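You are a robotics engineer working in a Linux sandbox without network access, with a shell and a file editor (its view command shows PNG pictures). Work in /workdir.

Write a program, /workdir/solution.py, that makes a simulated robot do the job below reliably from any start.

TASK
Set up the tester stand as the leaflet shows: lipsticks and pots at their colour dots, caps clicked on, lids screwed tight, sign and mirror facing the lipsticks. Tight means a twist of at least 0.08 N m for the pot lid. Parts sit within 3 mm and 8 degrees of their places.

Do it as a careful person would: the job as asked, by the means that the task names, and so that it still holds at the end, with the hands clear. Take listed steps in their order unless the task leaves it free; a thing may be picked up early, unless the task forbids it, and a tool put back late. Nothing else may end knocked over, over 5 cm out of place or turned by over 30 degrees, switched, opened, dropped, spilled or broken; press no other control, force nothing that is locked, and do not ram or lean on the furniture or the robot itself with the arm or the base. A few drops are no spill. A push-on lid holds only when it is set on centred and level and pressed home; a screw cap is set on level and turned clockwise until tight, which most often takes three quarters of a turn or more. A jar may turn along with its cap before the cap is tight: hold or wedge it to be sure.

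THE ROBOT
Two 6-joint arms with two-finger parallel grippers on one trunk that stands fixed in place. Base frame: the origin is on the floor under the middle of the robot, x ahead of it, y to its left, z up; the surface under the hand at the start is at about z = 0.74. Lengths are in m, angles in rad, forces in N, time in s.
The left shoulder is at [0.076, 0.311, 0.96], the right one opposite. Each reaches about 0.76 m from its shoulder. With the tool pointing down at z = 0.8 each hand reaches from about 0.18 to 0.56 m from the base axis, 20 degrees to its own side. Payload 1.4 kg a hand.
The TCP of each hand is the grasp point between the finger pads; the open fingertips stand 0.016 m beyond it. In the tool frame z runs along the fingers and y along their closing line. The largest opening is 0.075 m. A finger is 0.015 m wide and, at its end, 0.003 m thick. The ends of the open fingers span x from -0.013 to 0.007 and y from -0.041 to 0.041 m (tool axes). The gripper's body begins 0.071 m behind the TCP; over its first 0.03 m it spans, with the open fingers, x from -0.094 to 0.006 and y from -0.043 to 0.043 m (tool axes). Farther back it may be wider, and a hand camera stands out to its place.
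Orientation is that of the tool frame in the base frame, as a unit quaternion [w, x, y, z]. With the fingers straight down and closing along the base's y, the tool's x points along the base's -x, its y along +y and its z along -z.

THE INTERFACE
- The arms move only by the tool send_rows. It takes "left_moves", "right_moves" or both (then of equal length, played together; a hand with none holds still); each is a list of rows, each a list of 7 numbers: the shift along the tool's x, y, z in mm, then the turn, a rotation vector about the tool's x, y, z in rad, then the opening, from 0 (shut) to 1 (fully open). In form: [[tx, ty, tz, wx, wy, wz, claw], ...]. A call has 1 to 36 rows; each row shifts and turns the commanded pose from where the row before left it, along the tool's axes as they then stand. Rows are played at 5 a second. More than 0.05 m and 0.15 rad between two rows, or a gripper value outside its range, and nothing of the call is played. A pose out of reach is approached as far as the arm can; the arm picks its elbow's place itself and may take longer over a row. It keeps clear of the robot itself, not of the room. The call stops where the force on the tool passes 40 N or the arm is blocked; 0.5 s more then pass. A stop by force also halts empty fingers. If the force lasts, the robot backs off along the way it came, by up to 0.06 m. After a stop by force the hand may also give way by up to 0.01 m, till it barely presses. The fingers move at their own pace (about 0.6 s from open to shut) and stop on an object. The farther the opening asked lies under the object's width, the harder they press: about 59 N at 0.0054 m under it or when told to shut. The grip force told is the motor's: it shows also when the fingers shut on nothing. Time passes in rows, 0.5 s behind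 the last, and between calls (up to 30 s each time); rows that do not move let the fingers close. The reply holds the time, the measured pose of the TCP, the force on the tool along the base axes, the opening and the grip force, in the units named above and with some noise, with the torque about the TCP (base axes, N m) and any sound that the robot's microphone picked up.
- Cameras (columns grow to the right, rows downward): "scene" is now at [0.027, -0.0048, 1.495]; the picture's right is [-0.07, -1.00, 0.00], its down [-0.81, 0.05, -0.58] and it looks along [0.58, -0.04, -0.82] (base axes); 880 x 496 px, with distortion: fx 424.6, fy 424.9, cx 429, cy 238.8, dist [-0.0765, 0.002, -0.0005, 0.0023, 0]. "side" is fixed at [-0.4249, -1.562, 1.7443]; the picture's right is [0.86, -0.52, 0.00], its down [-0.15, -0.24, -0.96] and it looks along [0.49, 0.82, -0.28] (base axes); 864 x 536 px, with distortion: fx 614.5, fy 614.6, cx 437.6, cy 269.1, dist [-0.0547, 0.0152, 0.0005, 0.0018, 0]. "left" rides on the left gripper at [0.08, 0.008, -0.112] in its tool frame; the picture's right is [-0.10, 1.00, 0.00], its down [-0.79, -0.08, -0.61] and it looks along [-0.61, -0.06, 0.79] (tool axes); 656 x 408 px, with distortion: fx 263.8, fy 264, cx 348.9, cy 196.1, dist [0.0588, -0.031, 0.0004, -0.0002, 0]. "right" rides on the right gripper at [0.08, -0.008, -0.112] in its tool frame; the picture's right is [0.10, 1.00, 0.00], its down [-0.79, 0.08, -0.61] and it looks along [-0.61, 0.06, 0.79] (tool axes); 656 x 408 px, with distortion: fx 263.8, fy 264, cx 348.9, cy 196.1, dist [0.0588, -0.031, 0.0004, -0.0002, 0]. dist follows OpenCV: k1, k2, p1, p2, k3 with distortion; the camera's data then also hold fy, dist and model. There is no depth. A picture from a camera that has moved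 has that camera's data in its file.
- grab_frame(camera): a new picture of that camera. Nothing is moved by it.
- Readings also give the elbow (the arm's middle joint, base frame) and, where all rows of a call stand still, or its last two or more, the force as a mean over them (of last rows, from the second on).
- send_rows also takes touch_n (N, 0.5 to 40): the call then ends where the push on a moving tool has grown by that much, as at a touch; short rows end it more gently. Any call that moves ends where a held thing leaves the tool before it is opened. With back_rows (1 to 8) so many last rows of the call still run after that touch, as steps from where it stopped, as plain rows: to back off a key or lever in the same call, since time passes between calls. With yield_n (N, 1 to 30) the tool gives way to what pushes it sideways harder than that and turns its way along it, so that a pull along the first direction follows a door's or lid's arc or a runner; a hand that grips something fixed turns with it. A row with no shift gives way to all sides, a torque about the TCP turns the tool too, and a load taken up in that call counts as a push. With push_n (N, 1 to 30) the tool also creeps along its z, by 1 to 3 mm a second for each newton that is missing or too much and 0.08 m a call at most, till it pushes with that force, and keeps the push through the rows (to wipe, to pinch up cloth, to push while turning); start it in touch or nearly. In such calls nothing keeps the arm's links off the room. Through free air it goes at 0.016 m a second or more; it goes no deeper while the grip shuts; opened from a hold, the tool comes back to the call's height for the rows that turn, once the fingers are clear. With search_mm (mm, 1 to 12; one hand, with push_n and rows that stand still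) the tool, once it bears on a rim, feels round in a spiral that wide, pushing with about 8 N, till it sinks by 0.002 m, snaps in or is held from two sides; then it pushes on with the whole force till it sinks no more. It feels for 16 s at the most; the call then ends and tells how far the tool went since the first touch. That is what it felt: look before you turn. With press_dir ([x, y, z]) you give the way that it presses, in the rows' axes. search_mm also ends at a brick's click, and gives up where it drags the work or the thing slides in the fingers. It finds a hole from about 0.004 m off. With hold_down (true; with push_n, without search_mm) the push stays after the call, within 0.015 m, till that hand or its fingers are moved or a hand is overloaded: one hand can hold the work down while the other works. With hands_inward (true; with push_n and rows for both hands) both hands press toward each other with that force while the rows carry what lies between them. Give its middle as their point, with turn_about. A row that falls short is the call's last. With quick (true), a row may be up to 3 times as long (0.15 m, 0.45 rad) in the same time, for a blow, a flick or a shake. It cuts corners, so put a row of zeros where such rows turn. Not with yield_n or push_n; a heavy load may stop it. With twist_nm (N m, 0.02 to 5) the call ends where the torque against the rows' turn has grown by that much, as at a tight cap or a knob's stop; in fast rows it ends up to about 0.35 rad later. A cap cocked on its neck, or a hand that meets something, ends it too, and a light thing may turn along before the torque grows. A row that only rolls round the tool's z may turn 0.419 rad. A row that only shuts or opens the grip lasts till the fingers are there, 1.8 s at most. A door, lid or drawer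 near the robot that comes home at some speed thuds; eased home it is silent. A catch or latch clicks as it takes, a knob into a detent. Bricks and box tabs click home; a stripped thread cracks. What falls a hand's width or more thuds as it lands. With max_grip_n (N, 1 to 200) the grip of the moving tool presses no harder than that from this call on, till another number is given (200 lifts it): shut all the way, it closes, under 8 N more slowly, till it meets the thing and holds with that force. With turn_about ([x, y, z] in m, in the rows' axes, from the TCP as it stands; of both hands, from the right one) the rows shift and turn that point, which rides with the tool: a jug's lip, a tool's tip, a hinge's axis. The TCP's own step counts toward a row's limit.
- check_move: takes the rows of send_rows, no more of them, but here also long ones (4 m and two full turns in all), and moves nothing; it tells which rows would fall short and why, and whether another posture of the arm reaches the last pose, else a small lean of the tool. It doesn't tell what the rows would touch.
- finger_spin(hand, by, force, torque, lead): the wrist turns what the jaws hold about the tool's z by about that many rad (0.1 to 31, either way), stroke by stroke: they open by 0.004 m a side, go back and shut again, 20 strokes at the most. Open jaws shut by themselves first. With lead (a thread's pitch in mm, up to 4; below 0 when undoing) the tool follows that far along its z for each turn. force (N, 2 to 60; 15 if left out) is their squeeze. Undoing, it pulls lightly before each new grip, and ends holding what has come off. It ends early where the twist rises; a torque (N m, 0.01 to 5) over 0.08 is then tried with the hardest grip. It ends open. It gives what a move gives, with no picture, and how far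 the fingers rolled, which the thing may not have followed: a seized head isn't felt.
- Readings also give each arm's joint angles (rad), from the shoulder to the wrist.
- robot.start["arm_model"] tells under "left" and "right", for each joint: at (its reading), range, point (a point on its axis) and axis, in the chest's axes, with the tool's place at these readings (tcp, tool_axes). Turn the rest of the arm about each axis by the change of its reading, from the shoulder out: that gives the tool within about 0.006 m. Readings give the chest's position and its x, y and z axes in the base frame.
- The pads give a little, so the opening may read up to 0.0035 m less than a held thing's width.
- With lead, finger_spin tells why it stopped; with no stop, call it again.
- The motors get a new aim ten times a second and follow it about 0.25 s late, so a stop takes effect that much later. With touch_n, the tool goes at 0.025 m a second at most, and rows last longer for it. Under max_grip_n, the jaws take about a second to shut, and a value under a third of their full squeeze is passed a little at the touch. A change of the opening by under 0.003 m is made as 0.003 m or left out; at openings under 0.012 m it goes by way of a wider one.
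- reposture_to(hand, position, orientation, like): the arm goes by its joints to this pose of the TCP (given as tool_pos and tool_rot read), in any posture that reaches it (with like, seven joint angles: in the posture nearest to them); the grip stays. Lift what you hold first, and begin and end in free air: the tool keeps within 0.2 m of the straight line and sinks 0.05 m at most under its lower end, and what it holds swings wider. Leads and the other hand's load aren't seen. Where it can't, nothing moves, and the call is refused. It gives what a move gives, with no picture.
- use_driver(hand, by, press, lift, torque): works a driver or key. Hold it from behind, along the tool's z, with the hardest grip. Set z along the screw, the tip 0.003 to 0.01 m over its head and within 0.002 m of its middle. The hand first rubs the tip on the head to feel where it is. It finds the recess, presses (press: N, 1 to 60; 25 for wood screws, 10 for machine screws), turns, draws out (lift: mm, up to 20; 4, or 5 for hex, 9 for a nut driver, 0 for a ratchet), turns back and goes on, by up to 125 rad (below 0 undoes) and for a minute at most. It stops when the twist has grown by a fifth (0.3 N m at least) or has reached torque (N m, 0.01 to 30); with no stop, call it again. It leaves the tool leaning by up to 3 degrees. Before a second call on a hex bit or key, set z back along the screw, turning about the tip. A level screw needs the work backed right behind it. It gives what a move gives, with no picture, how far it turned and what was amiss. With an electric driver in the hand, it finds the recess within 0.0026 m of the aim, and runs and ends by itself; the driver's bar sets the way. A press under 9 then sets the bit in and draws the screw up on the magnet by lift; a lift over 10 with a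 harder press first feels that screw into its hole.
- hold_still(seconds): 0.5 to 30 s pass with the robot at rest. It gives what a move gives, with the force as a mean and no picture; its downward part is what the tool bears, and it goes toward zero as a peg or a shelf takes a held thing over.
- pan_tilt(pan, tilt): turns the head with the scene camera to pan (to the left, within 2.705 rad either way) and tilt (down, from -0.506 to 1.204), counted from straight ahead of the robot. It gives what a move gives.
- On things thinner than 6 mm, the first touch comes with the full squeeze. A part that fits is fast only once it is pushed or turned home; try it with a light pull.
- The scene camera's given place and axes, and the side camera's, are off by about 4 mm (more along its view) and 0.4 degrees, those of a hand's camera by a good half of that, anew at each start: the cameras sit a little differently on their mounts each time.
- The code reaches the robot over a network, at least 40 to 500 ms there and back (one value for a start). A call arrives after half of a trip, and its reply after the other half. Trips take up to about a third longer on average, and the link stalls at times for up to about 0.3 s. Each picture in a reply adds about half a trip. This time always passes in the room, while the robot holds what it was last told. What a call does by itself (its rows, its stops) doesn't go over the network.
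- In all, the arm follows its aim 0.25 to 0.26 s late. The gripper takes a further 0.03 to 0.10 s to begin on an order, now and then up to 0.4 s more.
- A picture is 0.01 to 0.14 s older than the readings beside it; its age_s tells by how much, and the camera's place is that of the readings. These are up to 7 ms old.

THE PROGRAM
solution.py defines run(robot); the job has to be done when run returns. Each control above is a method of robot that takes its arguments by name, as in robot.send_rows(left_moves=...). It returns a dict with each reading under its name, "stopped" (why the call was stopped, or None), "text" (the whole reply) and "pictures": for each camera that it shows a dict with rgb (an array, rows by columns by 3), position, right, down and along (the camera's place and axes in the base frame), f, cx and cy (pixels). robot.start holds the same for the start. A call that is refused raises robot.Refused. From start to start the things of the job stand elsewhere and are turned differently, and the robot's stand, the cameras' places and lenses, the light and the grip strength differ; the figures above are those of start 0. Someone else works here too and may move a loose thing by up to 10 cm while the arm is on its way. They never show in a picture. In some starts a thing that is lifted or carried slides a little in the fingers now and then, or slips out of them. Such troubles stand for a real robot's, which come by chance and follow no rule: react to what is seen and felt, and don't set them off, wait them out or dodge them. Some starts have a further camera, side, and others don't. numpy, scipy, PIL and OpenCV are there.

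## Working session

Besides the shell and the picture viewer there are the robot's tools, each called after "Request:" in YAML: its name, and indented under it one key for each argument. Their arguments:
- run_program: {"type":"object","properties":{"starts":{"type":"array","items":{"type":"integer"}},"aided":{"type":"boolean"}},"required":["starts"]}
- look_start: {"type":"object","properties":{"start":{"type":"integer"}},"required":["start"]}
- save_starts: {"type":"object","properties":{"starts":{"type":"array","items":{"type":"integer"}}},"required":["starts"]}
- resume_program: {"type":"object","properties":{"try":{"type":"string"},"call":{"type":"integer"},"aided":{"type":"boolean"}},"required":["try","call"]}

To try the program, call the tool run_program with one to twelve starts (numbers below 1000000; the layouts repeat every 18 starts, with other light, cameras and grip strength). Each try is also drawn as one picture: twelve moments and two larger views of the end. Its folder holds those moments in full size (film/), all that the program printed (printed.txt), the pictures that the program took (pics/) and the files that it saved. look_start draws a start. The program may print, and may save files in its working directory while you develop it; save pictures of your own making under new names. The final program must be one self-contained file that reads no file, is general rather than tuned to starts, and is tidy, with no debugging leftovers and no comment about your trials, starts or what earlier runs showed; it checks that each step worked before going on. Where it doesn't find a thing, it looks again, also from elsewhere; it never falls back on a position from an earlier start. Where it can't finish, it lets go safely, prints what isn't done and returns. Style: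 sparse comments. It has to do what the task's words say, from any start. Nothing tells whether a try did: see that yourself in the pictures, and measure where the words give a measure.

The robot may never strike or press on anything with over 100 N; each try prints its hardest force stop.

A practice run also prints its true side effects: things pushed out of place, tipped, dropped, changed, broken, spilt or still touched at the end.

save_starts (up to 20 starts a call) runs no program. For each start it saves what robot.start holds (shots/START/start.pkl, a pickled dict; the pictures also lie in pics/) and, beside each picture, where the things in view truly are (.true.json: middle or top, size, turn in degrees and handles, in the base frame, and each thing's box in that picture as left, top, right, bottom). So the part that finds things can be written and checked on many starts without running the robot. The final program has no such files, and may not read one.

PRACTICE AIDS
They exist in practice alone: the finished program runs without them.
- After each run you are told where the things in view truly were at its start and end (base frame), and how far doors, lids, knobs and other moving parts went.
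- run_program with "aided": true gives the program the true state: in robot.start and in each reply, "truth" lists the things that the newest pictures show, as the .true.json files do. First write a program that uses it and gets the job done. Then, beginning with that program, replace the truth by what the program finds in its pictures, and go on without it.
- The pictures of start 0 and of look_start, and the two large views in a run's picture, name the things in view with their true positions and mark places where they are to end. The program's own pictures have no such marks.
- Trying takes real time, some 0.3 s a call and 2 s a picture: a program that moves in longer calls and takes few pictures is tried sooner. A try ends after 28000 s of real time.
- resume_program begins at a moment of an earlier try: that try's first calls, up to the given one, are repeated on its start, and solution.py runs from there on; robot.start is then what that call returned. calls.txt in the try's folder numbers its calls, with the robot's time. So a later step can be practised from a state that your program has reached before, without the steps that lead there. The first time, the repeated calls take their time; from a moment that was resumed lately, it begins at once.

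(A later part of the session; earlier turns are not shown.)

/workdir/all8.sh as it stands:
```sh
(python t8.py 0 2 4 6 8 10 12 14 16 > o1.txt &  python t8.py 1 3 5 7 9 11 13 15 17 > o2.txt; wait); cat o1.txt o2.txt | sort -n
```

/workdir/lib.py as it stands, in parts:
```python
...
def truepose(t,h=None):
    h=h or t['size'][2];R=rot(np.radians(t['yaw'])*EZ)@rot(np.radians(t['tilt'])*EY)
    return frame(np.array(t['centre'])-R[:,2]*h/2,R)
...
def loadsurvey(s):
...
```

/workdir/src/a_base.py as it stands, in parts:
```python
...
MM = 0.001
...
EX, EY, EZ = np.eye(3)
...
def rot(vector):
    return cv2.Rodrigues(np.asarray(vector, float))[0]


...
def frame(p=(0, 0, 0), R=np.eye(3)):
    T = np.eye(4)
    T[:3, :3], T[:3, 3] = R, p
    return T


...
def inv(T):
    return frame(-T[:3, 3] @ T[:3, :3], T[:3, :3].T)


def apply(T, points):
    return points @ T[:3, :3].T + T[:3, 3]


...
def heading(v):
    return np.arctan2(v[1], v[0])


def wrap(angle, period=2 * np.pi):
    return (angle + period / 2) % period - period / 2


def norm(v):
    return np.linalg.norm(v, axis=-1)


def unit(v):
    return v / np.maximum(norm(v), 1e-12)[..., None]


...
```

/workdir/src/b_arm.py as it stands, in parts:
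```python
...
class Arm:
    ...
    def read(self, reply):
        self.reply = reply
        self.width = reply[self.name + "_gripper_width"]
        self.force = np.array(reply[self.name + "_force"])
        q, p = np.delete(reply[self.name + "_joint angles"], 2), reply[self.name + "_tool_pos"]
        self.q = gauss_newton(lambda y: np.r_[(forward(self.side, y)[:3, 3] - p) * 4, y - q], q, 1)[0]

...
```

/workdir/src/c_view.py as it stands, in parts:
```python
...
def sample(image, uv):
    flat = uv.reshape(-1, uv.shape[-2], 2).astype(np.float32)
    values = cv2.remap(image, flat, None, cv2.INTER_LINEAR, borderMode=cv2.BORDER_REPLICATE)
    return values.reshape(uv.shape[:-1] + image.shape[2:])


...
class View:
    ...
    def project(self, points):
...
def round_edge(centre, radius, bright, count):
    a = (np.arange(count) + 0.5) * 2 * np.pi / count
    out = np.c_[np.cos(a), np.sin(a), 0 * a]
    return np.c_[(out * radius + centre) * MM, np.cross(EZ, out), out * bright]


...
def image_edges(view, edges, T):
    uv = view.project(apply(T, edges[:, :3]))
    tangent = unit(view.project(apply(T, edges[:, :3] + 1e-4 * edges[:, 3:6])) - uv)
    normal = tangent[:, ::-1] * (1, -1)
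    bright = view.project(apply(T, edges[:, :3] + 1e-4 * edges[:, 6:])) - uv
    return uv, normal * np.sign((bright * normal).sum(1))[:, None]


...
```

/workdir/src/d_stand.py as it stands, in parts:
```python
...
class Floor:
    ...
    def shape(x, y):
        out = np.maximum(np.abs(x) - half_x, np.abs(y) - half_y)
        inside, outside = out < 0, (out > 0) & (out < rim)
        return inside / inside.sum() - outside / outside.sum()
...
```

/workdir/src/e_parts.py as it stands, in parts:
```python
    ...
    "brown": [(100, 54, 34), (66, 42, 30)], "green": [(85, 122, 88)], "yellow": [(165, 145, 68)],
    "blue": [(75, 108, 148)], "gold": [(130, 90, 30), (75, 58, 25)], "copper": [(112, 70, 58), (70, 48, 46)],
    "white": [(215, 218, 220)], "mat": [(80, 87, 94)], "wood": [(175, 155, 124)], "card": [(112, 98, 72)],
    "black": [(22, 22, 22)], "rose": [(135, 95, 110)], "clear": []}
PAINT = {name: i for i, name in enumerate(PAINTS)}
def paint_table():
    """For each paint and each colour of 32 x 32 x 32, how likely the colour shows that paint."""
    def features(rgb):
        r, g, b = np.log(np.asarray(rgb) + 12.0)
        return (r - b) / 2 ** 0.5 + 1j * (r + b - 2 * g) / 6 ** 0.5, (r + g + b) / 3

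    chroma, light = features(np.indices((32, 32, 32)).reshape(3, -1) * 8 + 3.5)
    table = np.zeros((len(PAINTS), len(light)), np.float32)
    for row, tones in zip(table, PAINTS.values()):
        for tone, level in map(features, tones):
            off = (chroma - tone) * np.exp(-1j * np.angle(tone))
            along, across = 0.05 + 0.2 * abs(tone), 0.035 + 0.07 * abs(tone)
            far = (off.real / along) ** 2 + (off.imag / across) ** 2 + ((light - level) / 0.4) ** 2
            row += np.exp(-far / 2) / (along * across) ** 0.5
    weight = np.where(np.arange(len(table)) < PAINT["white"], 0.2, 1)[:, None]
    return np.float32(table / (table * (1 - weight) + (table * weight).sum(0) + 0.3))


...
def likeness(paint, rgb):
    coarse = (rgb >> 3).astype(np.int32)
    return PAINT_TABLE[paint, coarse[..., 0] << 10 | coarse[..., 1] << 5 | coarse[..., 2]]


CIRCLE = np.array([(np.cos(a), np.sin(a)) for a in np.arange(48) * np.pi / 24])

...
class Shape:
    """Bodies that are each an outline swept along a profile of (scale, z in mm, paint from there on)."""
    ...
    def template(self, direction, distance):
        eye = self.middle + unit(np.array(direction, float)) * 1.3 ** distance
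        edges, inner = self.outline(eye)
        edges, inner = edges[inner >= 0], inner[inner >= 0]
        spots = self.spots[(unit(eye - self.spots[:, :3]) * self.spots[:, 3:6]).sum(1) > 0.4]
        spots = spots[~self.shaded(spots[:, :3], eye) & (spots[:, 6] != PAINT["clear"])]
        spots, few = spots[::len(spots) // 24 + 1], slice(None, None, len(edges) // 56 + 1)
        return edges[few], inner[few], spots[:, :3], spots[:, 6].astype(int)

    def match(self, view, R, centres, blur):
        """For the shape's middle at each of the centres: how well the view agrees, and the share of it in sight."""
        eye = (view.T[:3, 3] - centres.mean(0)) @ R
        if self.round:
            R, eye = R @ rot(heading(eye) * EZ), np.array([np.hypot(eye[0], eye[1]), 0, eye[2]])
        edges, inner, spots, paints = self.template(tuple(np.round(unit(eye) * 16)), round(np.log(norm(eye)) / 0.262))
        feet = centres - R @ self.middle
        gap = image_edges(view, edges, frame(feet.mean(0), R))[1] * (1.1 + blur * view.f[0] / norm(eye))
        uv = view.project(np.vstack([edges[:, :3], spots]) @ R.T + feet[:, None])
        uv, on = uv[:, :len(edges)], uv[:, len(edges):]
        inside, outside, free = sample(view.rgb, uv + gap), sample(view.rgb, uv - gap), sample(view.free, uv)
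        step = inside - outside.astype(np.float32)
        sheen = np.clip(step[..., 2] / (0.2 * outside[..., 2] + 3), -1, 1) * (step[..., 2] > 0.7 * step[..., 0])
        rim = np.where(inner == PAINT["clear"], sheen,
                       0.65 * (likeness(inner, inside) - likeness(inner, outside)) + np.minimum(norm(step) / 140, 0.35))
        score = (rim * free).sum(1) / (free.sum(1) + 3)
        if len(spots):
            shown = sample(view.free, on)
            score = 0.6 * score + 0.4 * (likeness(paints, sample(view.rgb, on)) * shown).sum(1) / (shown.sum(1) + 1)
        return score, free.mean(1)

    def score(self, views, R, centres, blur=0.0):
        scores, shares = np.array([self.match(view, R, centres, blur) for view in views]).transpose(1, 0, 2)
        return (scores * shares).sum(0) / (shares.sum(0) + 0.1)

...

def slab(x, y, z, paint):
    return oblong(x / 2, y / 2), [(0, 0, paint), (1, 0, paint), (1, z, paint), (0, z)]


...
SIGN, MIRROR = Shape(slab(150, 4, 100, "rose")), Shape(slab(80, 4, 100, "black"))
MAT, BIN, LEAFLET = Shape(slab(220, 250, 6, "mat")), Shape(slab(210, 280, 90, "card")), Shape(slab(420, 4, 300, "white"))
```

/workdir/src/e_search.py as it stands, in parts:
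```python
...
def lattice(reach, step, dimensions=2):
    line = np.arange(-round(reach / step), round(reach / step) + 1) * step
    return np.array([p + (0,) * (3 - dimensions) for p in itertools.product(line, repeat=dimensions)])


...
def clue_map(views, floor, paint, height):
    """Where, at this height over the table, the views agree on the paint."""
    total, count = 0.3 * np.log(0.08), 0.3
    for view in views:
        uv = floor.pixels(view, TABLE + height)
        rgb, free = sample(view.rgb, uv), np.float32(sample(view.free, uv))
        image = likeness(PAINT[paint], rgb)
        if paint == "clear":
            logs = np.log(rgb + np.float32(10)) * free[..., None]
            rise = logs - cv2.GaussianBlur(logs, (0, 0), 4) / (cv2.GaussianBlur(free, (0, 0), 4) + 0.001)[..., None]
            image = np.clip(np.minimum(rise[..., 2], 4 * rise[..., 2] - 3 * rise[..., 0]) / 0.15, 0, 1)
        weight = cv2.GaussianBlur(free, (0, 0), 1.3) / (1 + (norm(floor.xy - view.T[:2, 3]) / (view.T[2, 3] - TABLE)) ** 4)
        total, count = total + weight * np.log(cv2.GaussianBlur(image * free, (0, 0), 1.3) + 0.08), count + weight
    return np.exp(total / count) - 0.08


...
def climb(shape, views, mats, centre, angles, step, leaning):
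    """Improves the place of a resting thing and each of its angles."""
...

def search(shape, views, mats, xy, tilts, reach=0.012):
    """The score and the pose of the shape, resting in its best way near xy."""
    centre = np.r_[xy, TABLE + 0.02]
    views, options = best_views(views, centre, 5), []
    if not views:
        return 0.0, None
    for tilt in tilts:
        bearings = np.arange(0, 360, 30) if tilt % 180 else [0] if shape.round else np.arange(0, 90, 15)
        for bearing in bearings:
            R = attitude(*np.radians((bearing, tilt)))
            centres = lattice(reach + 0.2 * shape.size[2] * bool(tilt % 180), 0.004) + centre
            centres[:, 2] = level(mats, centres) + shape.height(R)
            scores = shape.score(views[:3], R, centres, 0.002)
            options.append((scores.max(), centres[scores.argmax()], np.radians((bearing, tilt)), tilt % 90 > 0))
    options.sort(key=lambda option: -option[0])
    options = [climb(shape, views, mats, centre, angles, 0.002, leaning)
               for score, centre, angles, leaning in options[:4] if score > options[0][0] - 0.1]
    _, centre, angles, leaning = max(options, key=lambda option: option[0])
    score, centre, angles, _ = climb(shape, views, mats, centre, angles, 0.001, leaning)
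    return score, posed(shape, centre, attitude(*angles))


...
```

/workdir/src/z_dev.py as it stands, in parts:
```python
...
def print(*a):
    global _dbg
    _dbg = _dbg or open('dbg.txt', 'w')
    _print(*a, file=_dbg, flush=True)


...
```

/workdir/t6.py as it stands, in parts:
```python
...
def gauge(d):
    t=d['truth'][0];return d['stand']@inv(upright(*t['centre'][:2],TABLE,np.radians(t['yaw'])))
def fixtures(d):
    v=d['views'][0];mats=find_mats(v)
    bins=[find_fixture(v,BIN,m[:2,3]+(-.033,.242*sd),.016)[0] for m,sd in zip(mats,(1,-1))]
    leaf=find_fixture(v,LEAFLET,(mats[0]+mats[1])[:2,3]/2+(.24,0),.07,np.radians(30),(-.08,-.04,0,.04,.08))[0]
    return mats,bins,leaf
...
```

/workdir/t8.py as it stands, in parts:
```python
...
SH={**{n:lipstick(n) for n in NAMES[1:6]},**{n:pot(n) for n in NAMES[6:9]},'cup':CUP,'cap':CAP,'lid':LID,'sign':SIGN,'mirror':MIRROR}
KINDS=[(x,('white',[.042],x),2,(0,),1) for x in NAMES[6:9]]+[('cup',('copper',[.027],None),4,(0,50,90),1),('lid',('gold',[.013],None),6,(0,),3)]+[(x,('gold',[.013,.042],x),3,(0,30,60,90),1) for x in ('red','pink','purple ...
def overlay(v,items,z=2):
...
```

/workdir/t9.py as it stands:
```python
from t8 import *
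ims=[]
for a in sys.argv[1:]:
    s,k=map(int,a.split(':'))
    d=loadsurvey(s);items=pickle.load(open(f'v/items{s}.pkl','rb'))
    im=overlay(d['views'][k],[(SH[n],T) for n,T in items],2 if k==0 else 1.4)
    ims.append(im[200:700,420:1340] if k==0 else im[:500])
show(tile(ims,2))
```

View /workdir/v/a.png

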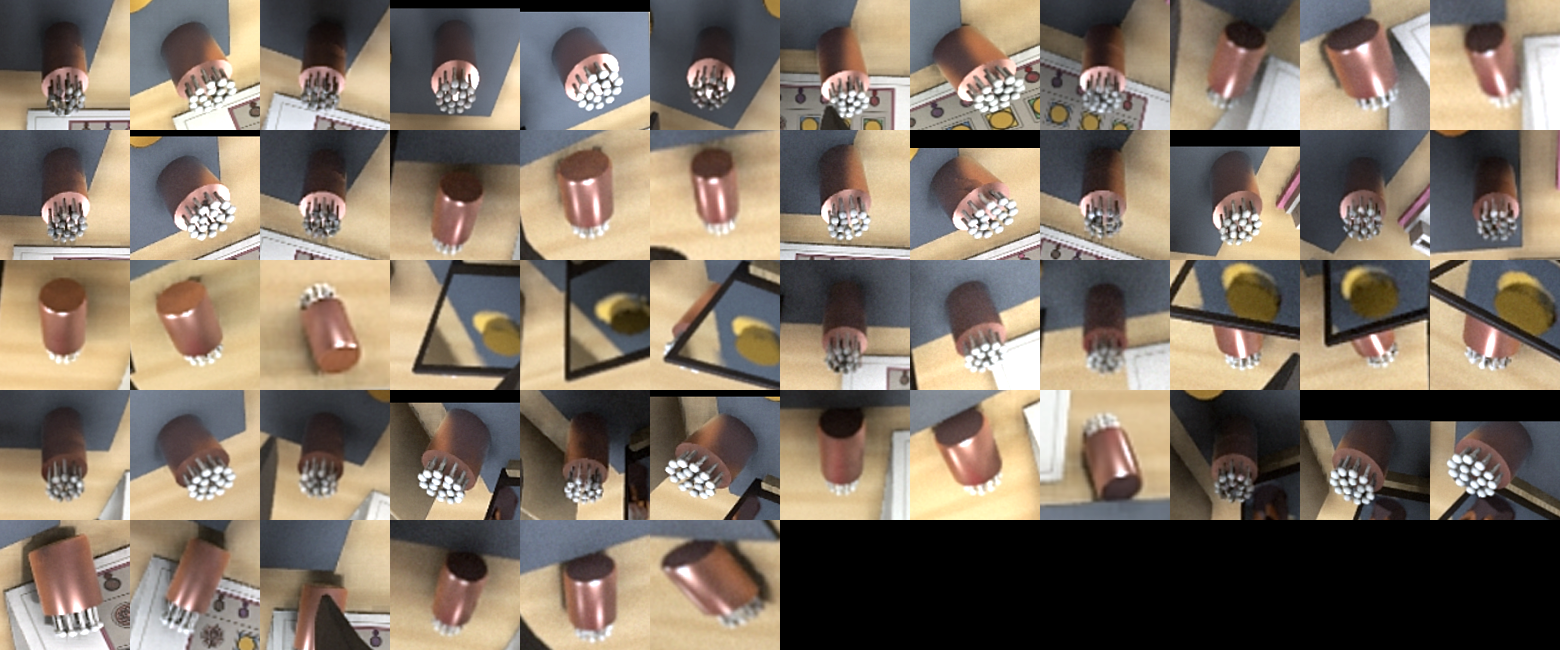

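```bash
cd /workdir; python - <<'E'
p='src/e_parts.py';s=open(p).read()
s=s.replace('''"copper": [(112, 70, 58), (70, 48, 46)],
    "white": [(215, 218, 220)],''','''
    "copper": [(112, 70, 58), (70, 48, 46), (175, 125, 115), (42, 28, 26)], "swab": [(125, 120, 115), (200, 198, 195)],
    "white": [(215, 218, 220)],''').replace('(75, 58, 25)], \n','(75, 58, 25)],\n')
s=s.replace('"clear": []}','"clear": [], "frost": [], "open": []}')
s=s.replace('''    weight = np.where(np.arange(len(table)) < PAINT["white"], 0.2, 1)[:, None]
''','''    weight = np.where(np.arange(len(table)) < PAINT["white"], 0.2, 1)[:, None]
    weight[PAINT["swab"]] = 0.01
''')
s=s.replace('''        edges, inner = edges[inner >= 0], inner[inner >= 0]
''','''        painted = (inner >= 0) & (inner != PAINT["open"])
        edges, inner = edges[painted], inner[painted]
''')
s=s.replace('''(spots[:, 6] != PAINT["clear"])]''','''(spots[:, 6] < PAINT["clear"])]''')
a=s.index('    def match(');b=s.index('    def score(')
s=s[:a]+'''    def match(self, view, R, centres, blur):
        """For the shape's middle at each of the centres: how well the view agrees, and the share of it in sight."""
        eye = (view.T[:3, 3] - centres.mean(0)) @ R
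        if self.round:
            R, eye = R @ rot(heading(eye) * EZ), np.array([np.hypot(eye[0], eye[1]), 0, eye[2]])
        edges, inner, spots, paints = self.template(tuple(np.round(unit(eye) * 16)), round(np.log(norm(eye)) / 0.262))
        feet = centres - R @ self.middle
        gap = image_edges(view, edges, frame(feet.mean(0), R))[1] * (1.1 + blur * view.f[0] / norm(eye))
        uv = view.project(np.vstack([edges[:, :3], spots]) @ R.T + feet[:, None])
        uv, on = uv[:, :len(edges)], uv[:, len(edges):]
        free = sample(view.free, uv)
        score = seen_mean(self.rim(view, inner, uv, gap), free)
        if len(spots):
            score = 0.6 * score + 0.4 * seen_mean(likeness(paints, sample(view.rgb, on)), sample(view.free, on))
        return score, free.mean(1)

    def rim(self, view, paints, uv, gap):
        inside, outside = sample(view.rgb, uv + gap), sample(view.rgb, uv - gap)
        contrast = np.minimum(norm(inside - np.float32(outside)) / 140, 0.35)
        return 0.65 * (likeness(paints, inside) - likeness(paints, outside)) + contrast

'''+s[b:]
s=s.replace('''CIRCLE = ''','''def tone(rgb):
    """Lightness and warmth of colours."""
    red, green, blue = np.moveaxis(rgb + np.float32(5), -1, 0)
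    return np.log(green), (red - blue) / (red + blue)


def sheen(inside, outside):
    """How much one tone looks like the other seen through clear plastic: greyer on wood, lighter elsewhere."""
    (light, warm), (light_out, warm_out) = inside, outside
    greyer = np.clip((warm_out - warm) / 0.06, -1, 1) * (light > light_out - 0.3)
    lighter = np.clip((light - light_out) / 0.14, -1, 1) * (warm < np.maximum(warm_out, 0) + 0.03)
    return np.where(warm_out > 0.1, greyer, lighter)


def seen_mean(values, free):
    return (values * free).sum(1) / (free.sum(1) + 2)


CIRCLE = ''',1)
s=s.replace('''def slab(''','''class Clear(Shape):
    """A clear tube with a frosted top and a gold ring that shows through it."""

    def outline(self, eye):
        edges, paints = super().outline(eye)
        ring = round_edge((0, 0, 1.2), 9.3, 1, 16)
        keep = (paints != PAINT["open"]) | (edges[:, 2] < 1 * MM)
        return np.vstack([edges[keep], ring]), np.r_[paints[keep], [PAINT["gold"]] * len(ring)]

    def rim(self, view, paints, uv, gap):
        tones = [tone(sample(view.rgb, uv + k * gap)) for k in (-2, -0.7, 0, 0.7, 2)]
        warm = np.array([warmth for _, warmth in tones])
        ring = np.clip((warm[1:4].max(0) - (warm[0] + warm[4]) / 2) / 0.06 - 0.3, -0.3, 1)
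        return np.where(paints == PAINT["gold"], ring, sheen(tone(sample(view.rgb, uv + gap)), tone(sample(view.rgb, uv - gap))))


def slab(''')
a=s.index('CUP = ');b=s.index('MAT, BIN')
s=s[:a]+'''CUP = Shape((CIRCLE, [(0, 0, "copper"), (16.5, 0, "copper"), (16.5, 50, "copper"), (11, 50, "open"),
                      (12, 62, "swab"), (13, 67, "swab"), (0, 69)]))
CAP = Clear((CIRCLE, [(0, 0, "open"), (10, 0, "open"), (10, 2.4, "clear"), (10, 43, "frost"), (0, 43)]))
SIGN, MIRROR = Shape(slab(150, 4, 100, "rose")), Shape(slab(80, 4, 100, "black"))
MIRROR.spots = MIRROR.spots[:0]
'''+s[b:]
open(p,'w').write(s)
p='src/e_search.py';s=open(p).read()
a=s.index('            logs = np.log');b=s.index('        weight = cv2.Gauss')
s=s[:a]+'''            share = cv2.GaussianBlur(free, (0, 0), 4) + 0.001
            around = [cv2.GaussianBlur(channel * free, (0, 0), 4) / share for channel in tone(rgb)]
            image = np.maximum(sheen(tone(rgb), around), 0)
'''+s[b:]
open(p,'w').write(s)
E
sed -i "s/('clear',\[.017\],None),12/('clear',[.017,.049],None),14/" t8.py; bash all8.sh | sed 's/|green.*|cup/|cup/; s/|lid.*|cap/|cap/'
```

```text
0 10 sign 41[2]|mirror 36[5]|cup 44[2] 21t90|cap 83[5]t90 75[6]t90 70[4]t90 66[4]t90 46 33t90
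1 11 sign 41[0]|mirror 38[4]|cup 40[3] 36t90|cap 66t90 64[3]t90 63[2]t90 59[0]t90 50[1]t90 36t90
2 9 sign 40[4]|mirror 36[6]|cup 42[3] 40t90|cap 73t90 71[4]t90 63[5]t90 60[4]t90 49[3] 33t90
3 9 sign 51[1]|mirror 38[2]|cup 54[5]t90|cap 77[3]t90 68t90 67[1]t90 66[3]t90 62[1] 28t90
4 11 sign 46[4]|mirror 38[4]|cup 48[1] 37[27]t90|cap 81[2]t90 75t90 67[2]t90 67[6]t90 67[0]t90 41t90
5 10 sign 47[2]|mirror 31[10]|cup 50[6]t90 39[29]t90|cap 70[4] 65[1]t90 64[3]t90 58t90 56[2]t90 30t90
6 12 sign 46[4]|mirror 32[11]|cup 46[3] 20t90|cap 67[4]t90 66[5]t90 60[3]t90 59[3]t90 45 29t90
7 10 sign 41[2]|mirror 36[4]|cup 48[3] 26t90|cap 78[3]t90 72[4]t90 71[3]t90 64[5] 62t90 43[26]t90
8 12 sign 41[3]|mirror 32[2]|cup 45[3]t90|cap 80[2]t90 62[2]t90 50 48[1] 40[2] 36t90
9 10 sign 44[2]|mirror 32[15]|cup 26t90 22t90|cap 83[3]t90 74[4]t90 63t90 55[4] 46[4] 26t90
10 9 sign 45[3]|mirror 36[25]|cup 50[3] 44t90|cap 82[3]t90 77[2]t90 77[3]t90 73[9]t90 67t90 38t90
11 11 sign 45[3]|mirror 36[2]|cup 45[16]t90 20t90|cap 80[3]t90 71[4] 67[4] 65[3] 55t90 44t90
12 10 sign 45[3]|mirror 36[2]|cup 52[3] 42[27]t90|cap 62[2]t90 60[1]t90 49 49[1] 45[1] 32[22]t90
13 11 sign 44[2]|mirror 35[5]|cup 50[3] 45[26]t90|cap 79[2]t90 66[0]t90 66[1]t90 54[1] 48t90 35t90
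14 12 sign 45[4]|mirror 35[23]|cup 60[3]t90 36[21]t90|cap 85[4]t90 78[4]t90 58[3]t90 55[3]t90 46t90 43t90
15 11 sign 46[6]|mirror 32[5]|cup 46[4] 42t90|cap 81[6]t90 74t90 73[4]t90 59[4] 57[16]t90 32[22]t90
16 11 sign 43[1]|mirror 29[7]|cup 41[2]t44 22t90|cap 79[1]t90 66t90 60[3]t90 37[19]t90 36[15]t90 31t90
17 11 sign 41[5]|mirror 27[19]|cup 43[13]t90 26t90|cap 61[3]t90 48[2]t90 48[3] 40 38[20]t90 37[3]
```

```bash
cd /workdir; python t9.py 16:3 16:5 14:10 10:11 15:3 17:5
```

```text
(no output)
```

View /workdir/v/a.png

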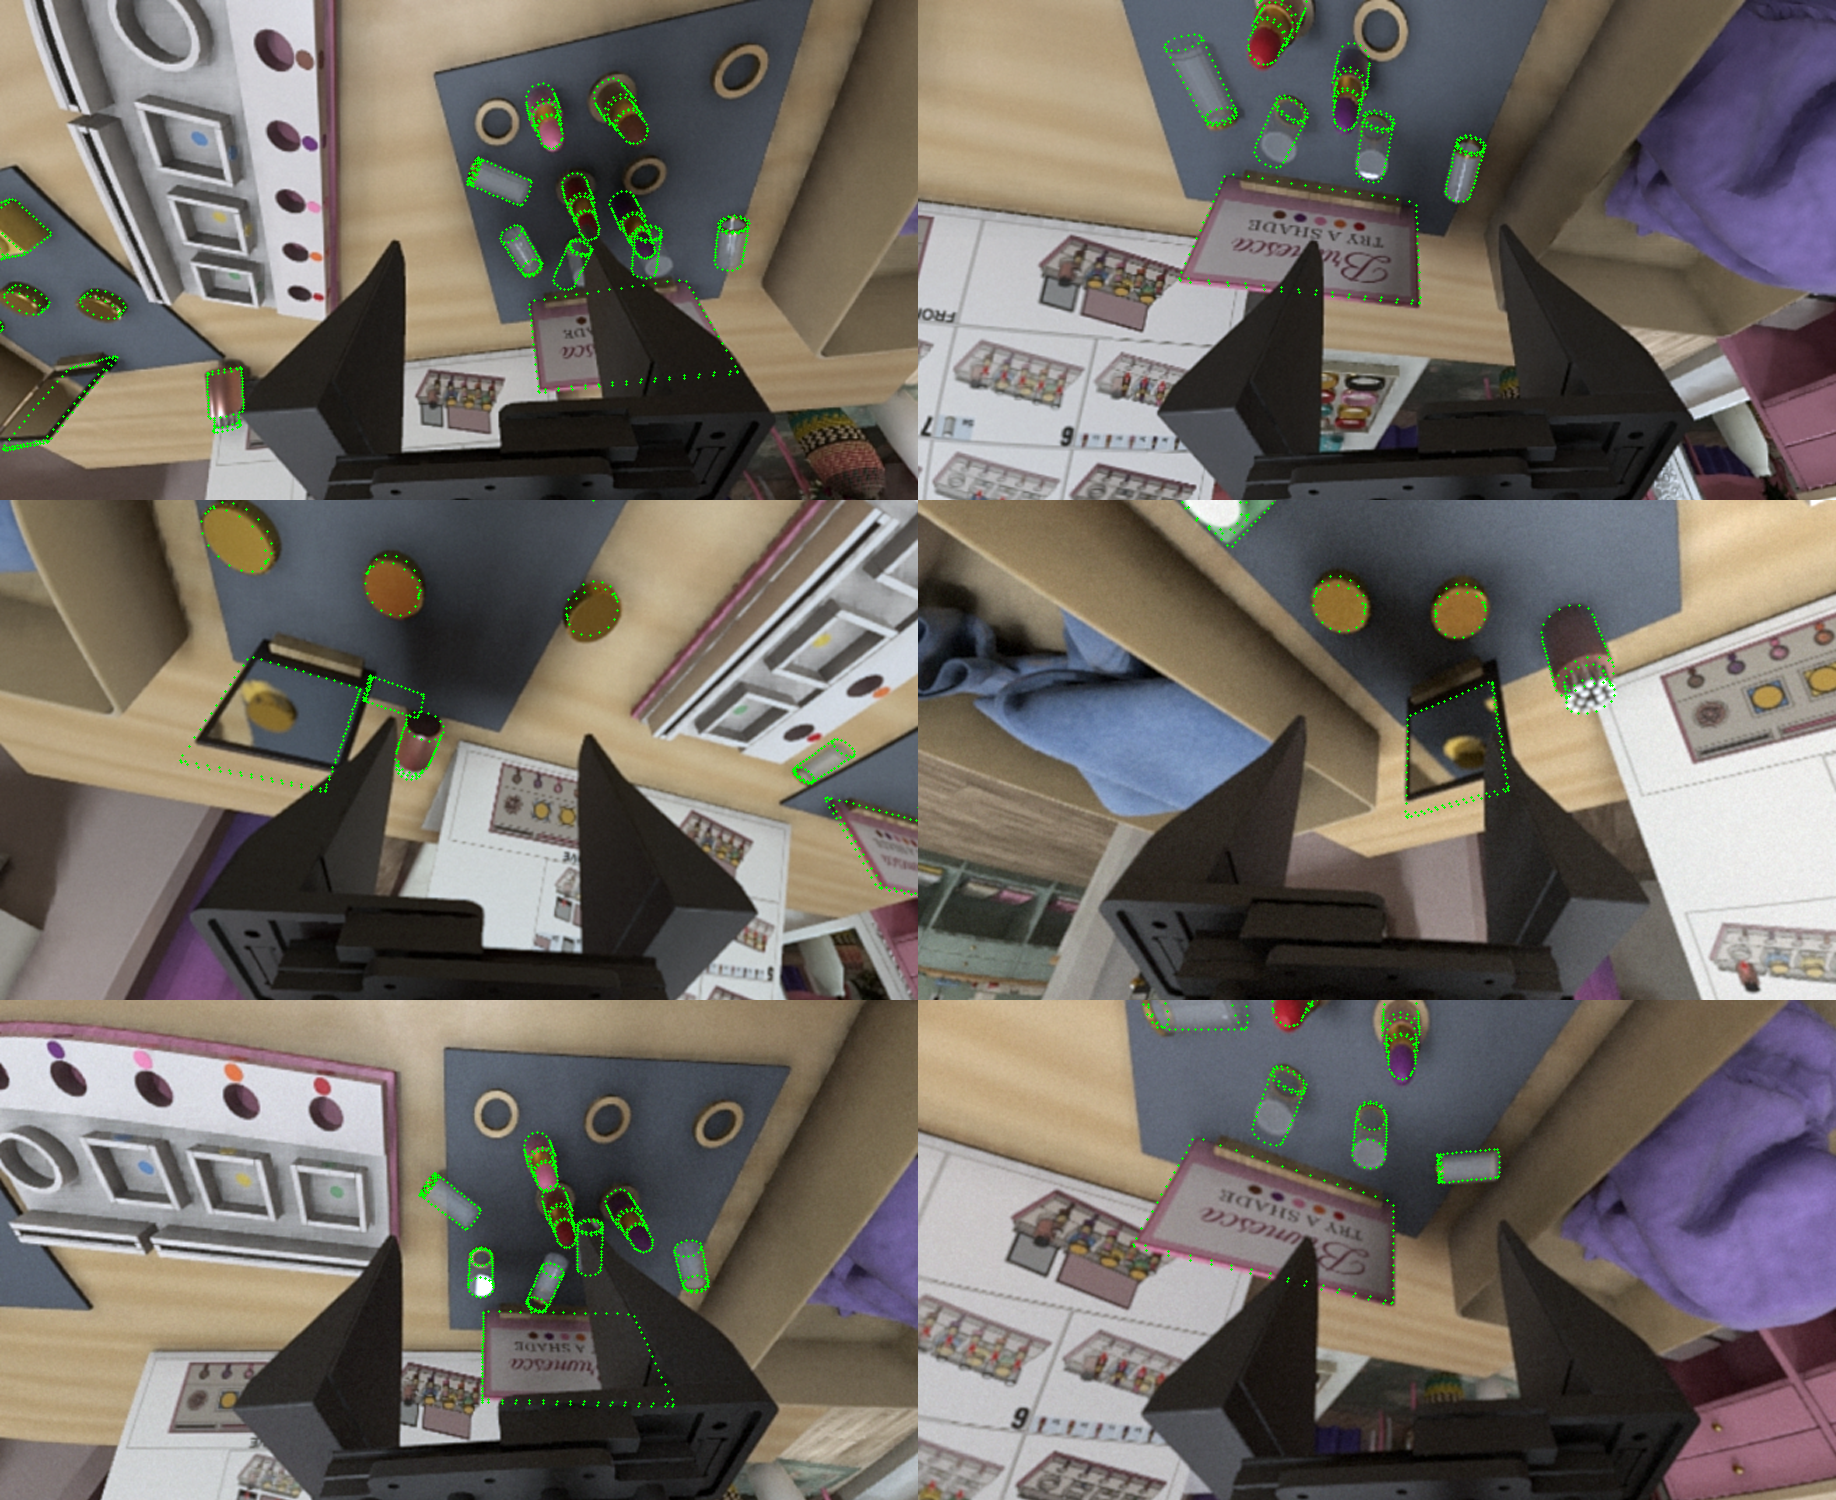

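```bash
cd /workdir; python - <<'E'
p='src/e_parts.py';s=open(p).read()
s=s.replace('''def slab(''','''class Plate(Shape):
    """A plate with a coloured border whose foot is hidden in a slot."""

    def __init__(self, width, paint):
        super().__init__(slab(width, 4, 100, paint))
        self.spots = self.spots[:0]

    def outline(self, eye):
        edges, paints = super().outline(eye)
        return edges[edges[:, 2] > 0.016], paints[edges[:, 2] > 0.016]


def slab(''',1)
s=s.replace('''SIGN, MIRROR = Shape(slab(150, 4, 100, "rose")), Shape(slab(80, 4, 100, "black"))
MIRROR.spots = MIRROR.spots[:0]
''','''SIGN, MIRROR = Plate(150, "rose"), Plate(80, "black")
HOOP = Shape((CIRCLE, [(10, 0, "open"), (14.5, 0, "wood"), (14.5, 8, "wood"), (10, 8, "open"), (10, 0)]))
''')
open(p,'w').write(s)
p='src/e_search.py';s=open(p).read()
s=s.replace("def search(shape, views, mats, xy, tilts, reach=0.012):","def search(shape, views, mats, xy, tilts, reach=0.02):")
s=s.replace("lattice(reach + 0.2 * shape.size[2] * bool(tilt % 180), 0.004)","lattice(reach, 0.004 if tilt % 180 else 0.003)")
s=s.replace('''    options.sort(key=lambda option: -option[0])
    options = [climb(shape, views, mats, centre, angles, 0.002, leaning)
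               for score, centre, angles, leaning in options[:4] if score > options[0][0] - 0.1]
''','''    ranked = sorted(options[1:], key=lambda option: -option[0])
    options = [climb(shape, views, mats, centre, angles, 0.002, leaning)
               for _, centre, angles, leaning in options[:1] + ranked[:3]]
''')
open(p,'w').write(s)
E
bash all8.sh | sed 's/|green.*|cup/|cup/; s/|lid.*|cap/|cap/'
```

```text
0 12 sign 53[6]|mirror 42[4]|cup 44[2] 21t90|cap 83[5]t90 75[6]t90 70[4]t90 66[4]t90 38 33t90
1 12 sign 50[2]|mirror 41[0]|cup 40[3] 27t90|cap 66t90 65[3]t90 63[2]t90 59[0]t90 50[1]t90 36t90
2 9 sign 49[5]|mirror 40[3]|cup 44[4] 27t90|cap 72t90 71[4]t90 63[5]t90 60[5]t90 57[3] 28t90
3 12 sign 58[1]|mirror 43[0]|cup 54[5]t90 41[22]|cap 77[3]t90 68t90 67[1]t90 66[3]t90 62[1] 28t90
4 11 sign 58[3]|mirror 42[3]|cup 49[1] 17|cap 81[2]t90 75t90 69[0]t90 67[6]t90 66[2]t90 41t90
5 11 sign 57[3]|mirror 34[12]|cup 47[5]t90 30[21]t50|cap 69[4] 65[1]t90 64[3]t90 57t90 56[2]t90 30t90
6 10 sign 58[4]|mirror 44[8]|cup 46[3] 20t90|cap 67[4]t90 66[5]t90 60[3]t90 58[4]t90 45 32t90
7 9 sign 55[3]|mirror 43[2]|cup 47[4] 24t90|cap 78[3]t90 73[3]t90 72[4]t90 64[5] 62t90 30t90
8 8 sign 54[2]|mirror 35[6]|cup 45[3]t90 34[20]t90|cap 80[2]t90 62[2]t90 50 48[1] 46[1] 36t90
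9 9 sign 57[5]|mirror 43[0]|cup 22t90 20t90|cap 83[3]t90 61[4] 50[2] 45t90 33t90 23t90
10 11 sign 60[3]|mirror 38[1]|cup 50[4] 43[29]t90|cap 82[3]t90 77[2]t90 77[3]t90 73[9]t90 67t90 31t90
11 11 sign 56[3]|mirror 41[1]|cup 43[15]t90 20t90|cap 80[3]t90 71[4] 71[2] 65[3] 56t90 43t90
12 12 sign 54[2]|mirror 44[4]|cup 52[3] 21t90|cap 62[2]t90 60[1]t90 60[1] 50[1] 49 29t90
13 10 sign 57[2]|mirror 39[2]|cup 50[3] 21t90|cap 79[2]t90 66[0]t90 66[1]t90 54[1] 48t90 35t90
14 12 sign 60[4]|mirror 37[4]|cup 60[3]t90 36[21]t90|cap 85[4]t90 78[4]t90 58[3]t90 57t90 55[3]t90 33t90
15 10 sign 62[6]|mirror 41[3]|cup 46[4] 24t90|cap 81[6]t90 74t90 73[4]t90 59[4] 58[16]t90 23t90
16 11 sign 54[1]|mirror 37|cup 41[2]t44 22t90|cap 79[1]t90 67t90 60[3]t90 49[2] 44t90 36[15]t90
17 11 sign 56[5]|mirror 31[20]|cup 43[13]t90 17t50|cap 61[3]t90 49[3] 48[2]t90 38 33[20]t90 30t90
```

```bash
cd /workdir; cat > t11.py <<'E'
from t8 import *
for s in range(18):
    d=loadsurvey(s);G=gauge(d);mats,bins,leaf=fixtures(d)
    print(s,[(apply(inv(m),apply(G,np.array(t['centre'])))[:2]*1e3).round().astype(int).tolist()+[round(np.degrees(wrap(heading((G@truepose(t))[:3,0])-heading(m[:3,0]))))] for m,t in zip(mats,d['truth'][10:12])],[np.round(m[:2,3],3).tolist() for m in mats],np.round(leaf[:2,3],3), [np.round(apply(inv(m),b[:3,3])[:2],3).tolist() for m,b in zip(mats,bins)])
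E
python t11.py
```

```text
0 [[0, 86, 0], [45, 88, 0]] [[0.563, 0.188], [0.564, -0.372]] [ 0.731 -0.104] [[-0.241, -0.034], [0.24, -0.037]]
1 [[1, 92, -1], [46, 88, -1]] [[0.565, 0.191], [0.567, -0.369]] [ 0.737 -0.113] [[-0.241, -0.033], [0.239, -0.036]]
2 [[0, 86, 0], [47, 88, 0]] [[0.572, 0.191], [0.564, -0.36]] [ 0.713 -0.155] [[-0.241, -0.027], [0.25, -0.038]]
3 [[-1, 88, 0], [42, 90, 1]] [[0.524, 0.239], [0.521, -0.322]] [0.67 0.01] [[-0.241, -0.036], [0.24, -0.027]]
4 [[-3, 91, 0], [45, 89, -1]] [[0.57, 0.186], [0.572, -0.373]] [ 0.738 -0.114] [[-0.241, -0.035], [0.239, -0.04]]
5 [[-2, 89, 0], [45, 87, 0]] [[0.576, 0.187], [0.579, -0.372]] [ 0.76  -0.072] [[-0.241, -0.034], [0.24, -0.034]]
6 [[-3, 89, 1], [47, 94, 0]] [[0.571, 0.197], [0.573, -0.358]] [ 0.744 -0.107] [[-0.244, -0.033], [0.243, -0.036]]
7 [[1, 88, 0], [46, 87, 0]] [[0.567, 0.252], [0.567, -0.308]] [ 0.722 -0.002] [[-0.242, -0.037], [0.24, -0.033]]
8 [[-3, 92, 1], [44, 93, 0]] [[0.56, 0.188], [0.564, -0.371]] [ 0.721 -0.064] [[-0.241, -0.038], [0.241, -0.032]]
9 [[-2, 88, 1], [45, 87, 0]] [[0.57, 0.194], [0.565, -0.371]] [ 0.722 -0.048] [[-0.236, -0.049], [0.24, -0.036]]
10 [[-2, 87, 0], [44, 88, 0]] [[0.572, 0.189], [0.56, -0.371]] [ 0.723 -0.114] [[-0.242, -0.037], [0.238, -0.023]]
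11 [[1, 90, 0], [44, 91, 1]] [[0.505, 0.298], [0.505, -0.263]] [0.664 0.049] [[-0.241, -0.032], [0.24, -0.03]]
12 [[-2, 89, 0], [43, 90, 0]] [[0.571, 0.188], [0.572, -0.372]] [ 0.74  -0.028] [[-0.241, -0.035], [0.239, -0.034]]
13 [[-3, 90, 0], [42, 91, 1]] [[0.569, 0.183], [0.577, -0.375]] [ 0.746 -0.101] [[-0.241, -0.034], [0.24, -0.041]]
14 [[-3, 89, 1], [41, 92, 1]] [[0.566, 0.134], [0.565, -0.424]] [ 0.715 -0.135] [[-0.244, -0.035], [0.239, -0.034]]
15 [[-2, 88, 0], [43, 90, 0]] [[0.558, 0.296], [0.551, -0.271]] [0.725 0.08 ] [[-0.242, -0.036], [0.232, -0.025]]
16 [[-4, 93, 0], [41, 91, 0]] [[0.562, 0.18], [0.564, -0.371]] [ 0.738 -0.09 ] [[-0.251, -0.037], [0.239, -0.032]]
17 [[-2, 91, 0], [45, 88, -1]] [[0.556, 0.285], [0.555, -0.274]] [0.726 0.058] [[-0.241, -0.035], [0.24, -0.035]]
```

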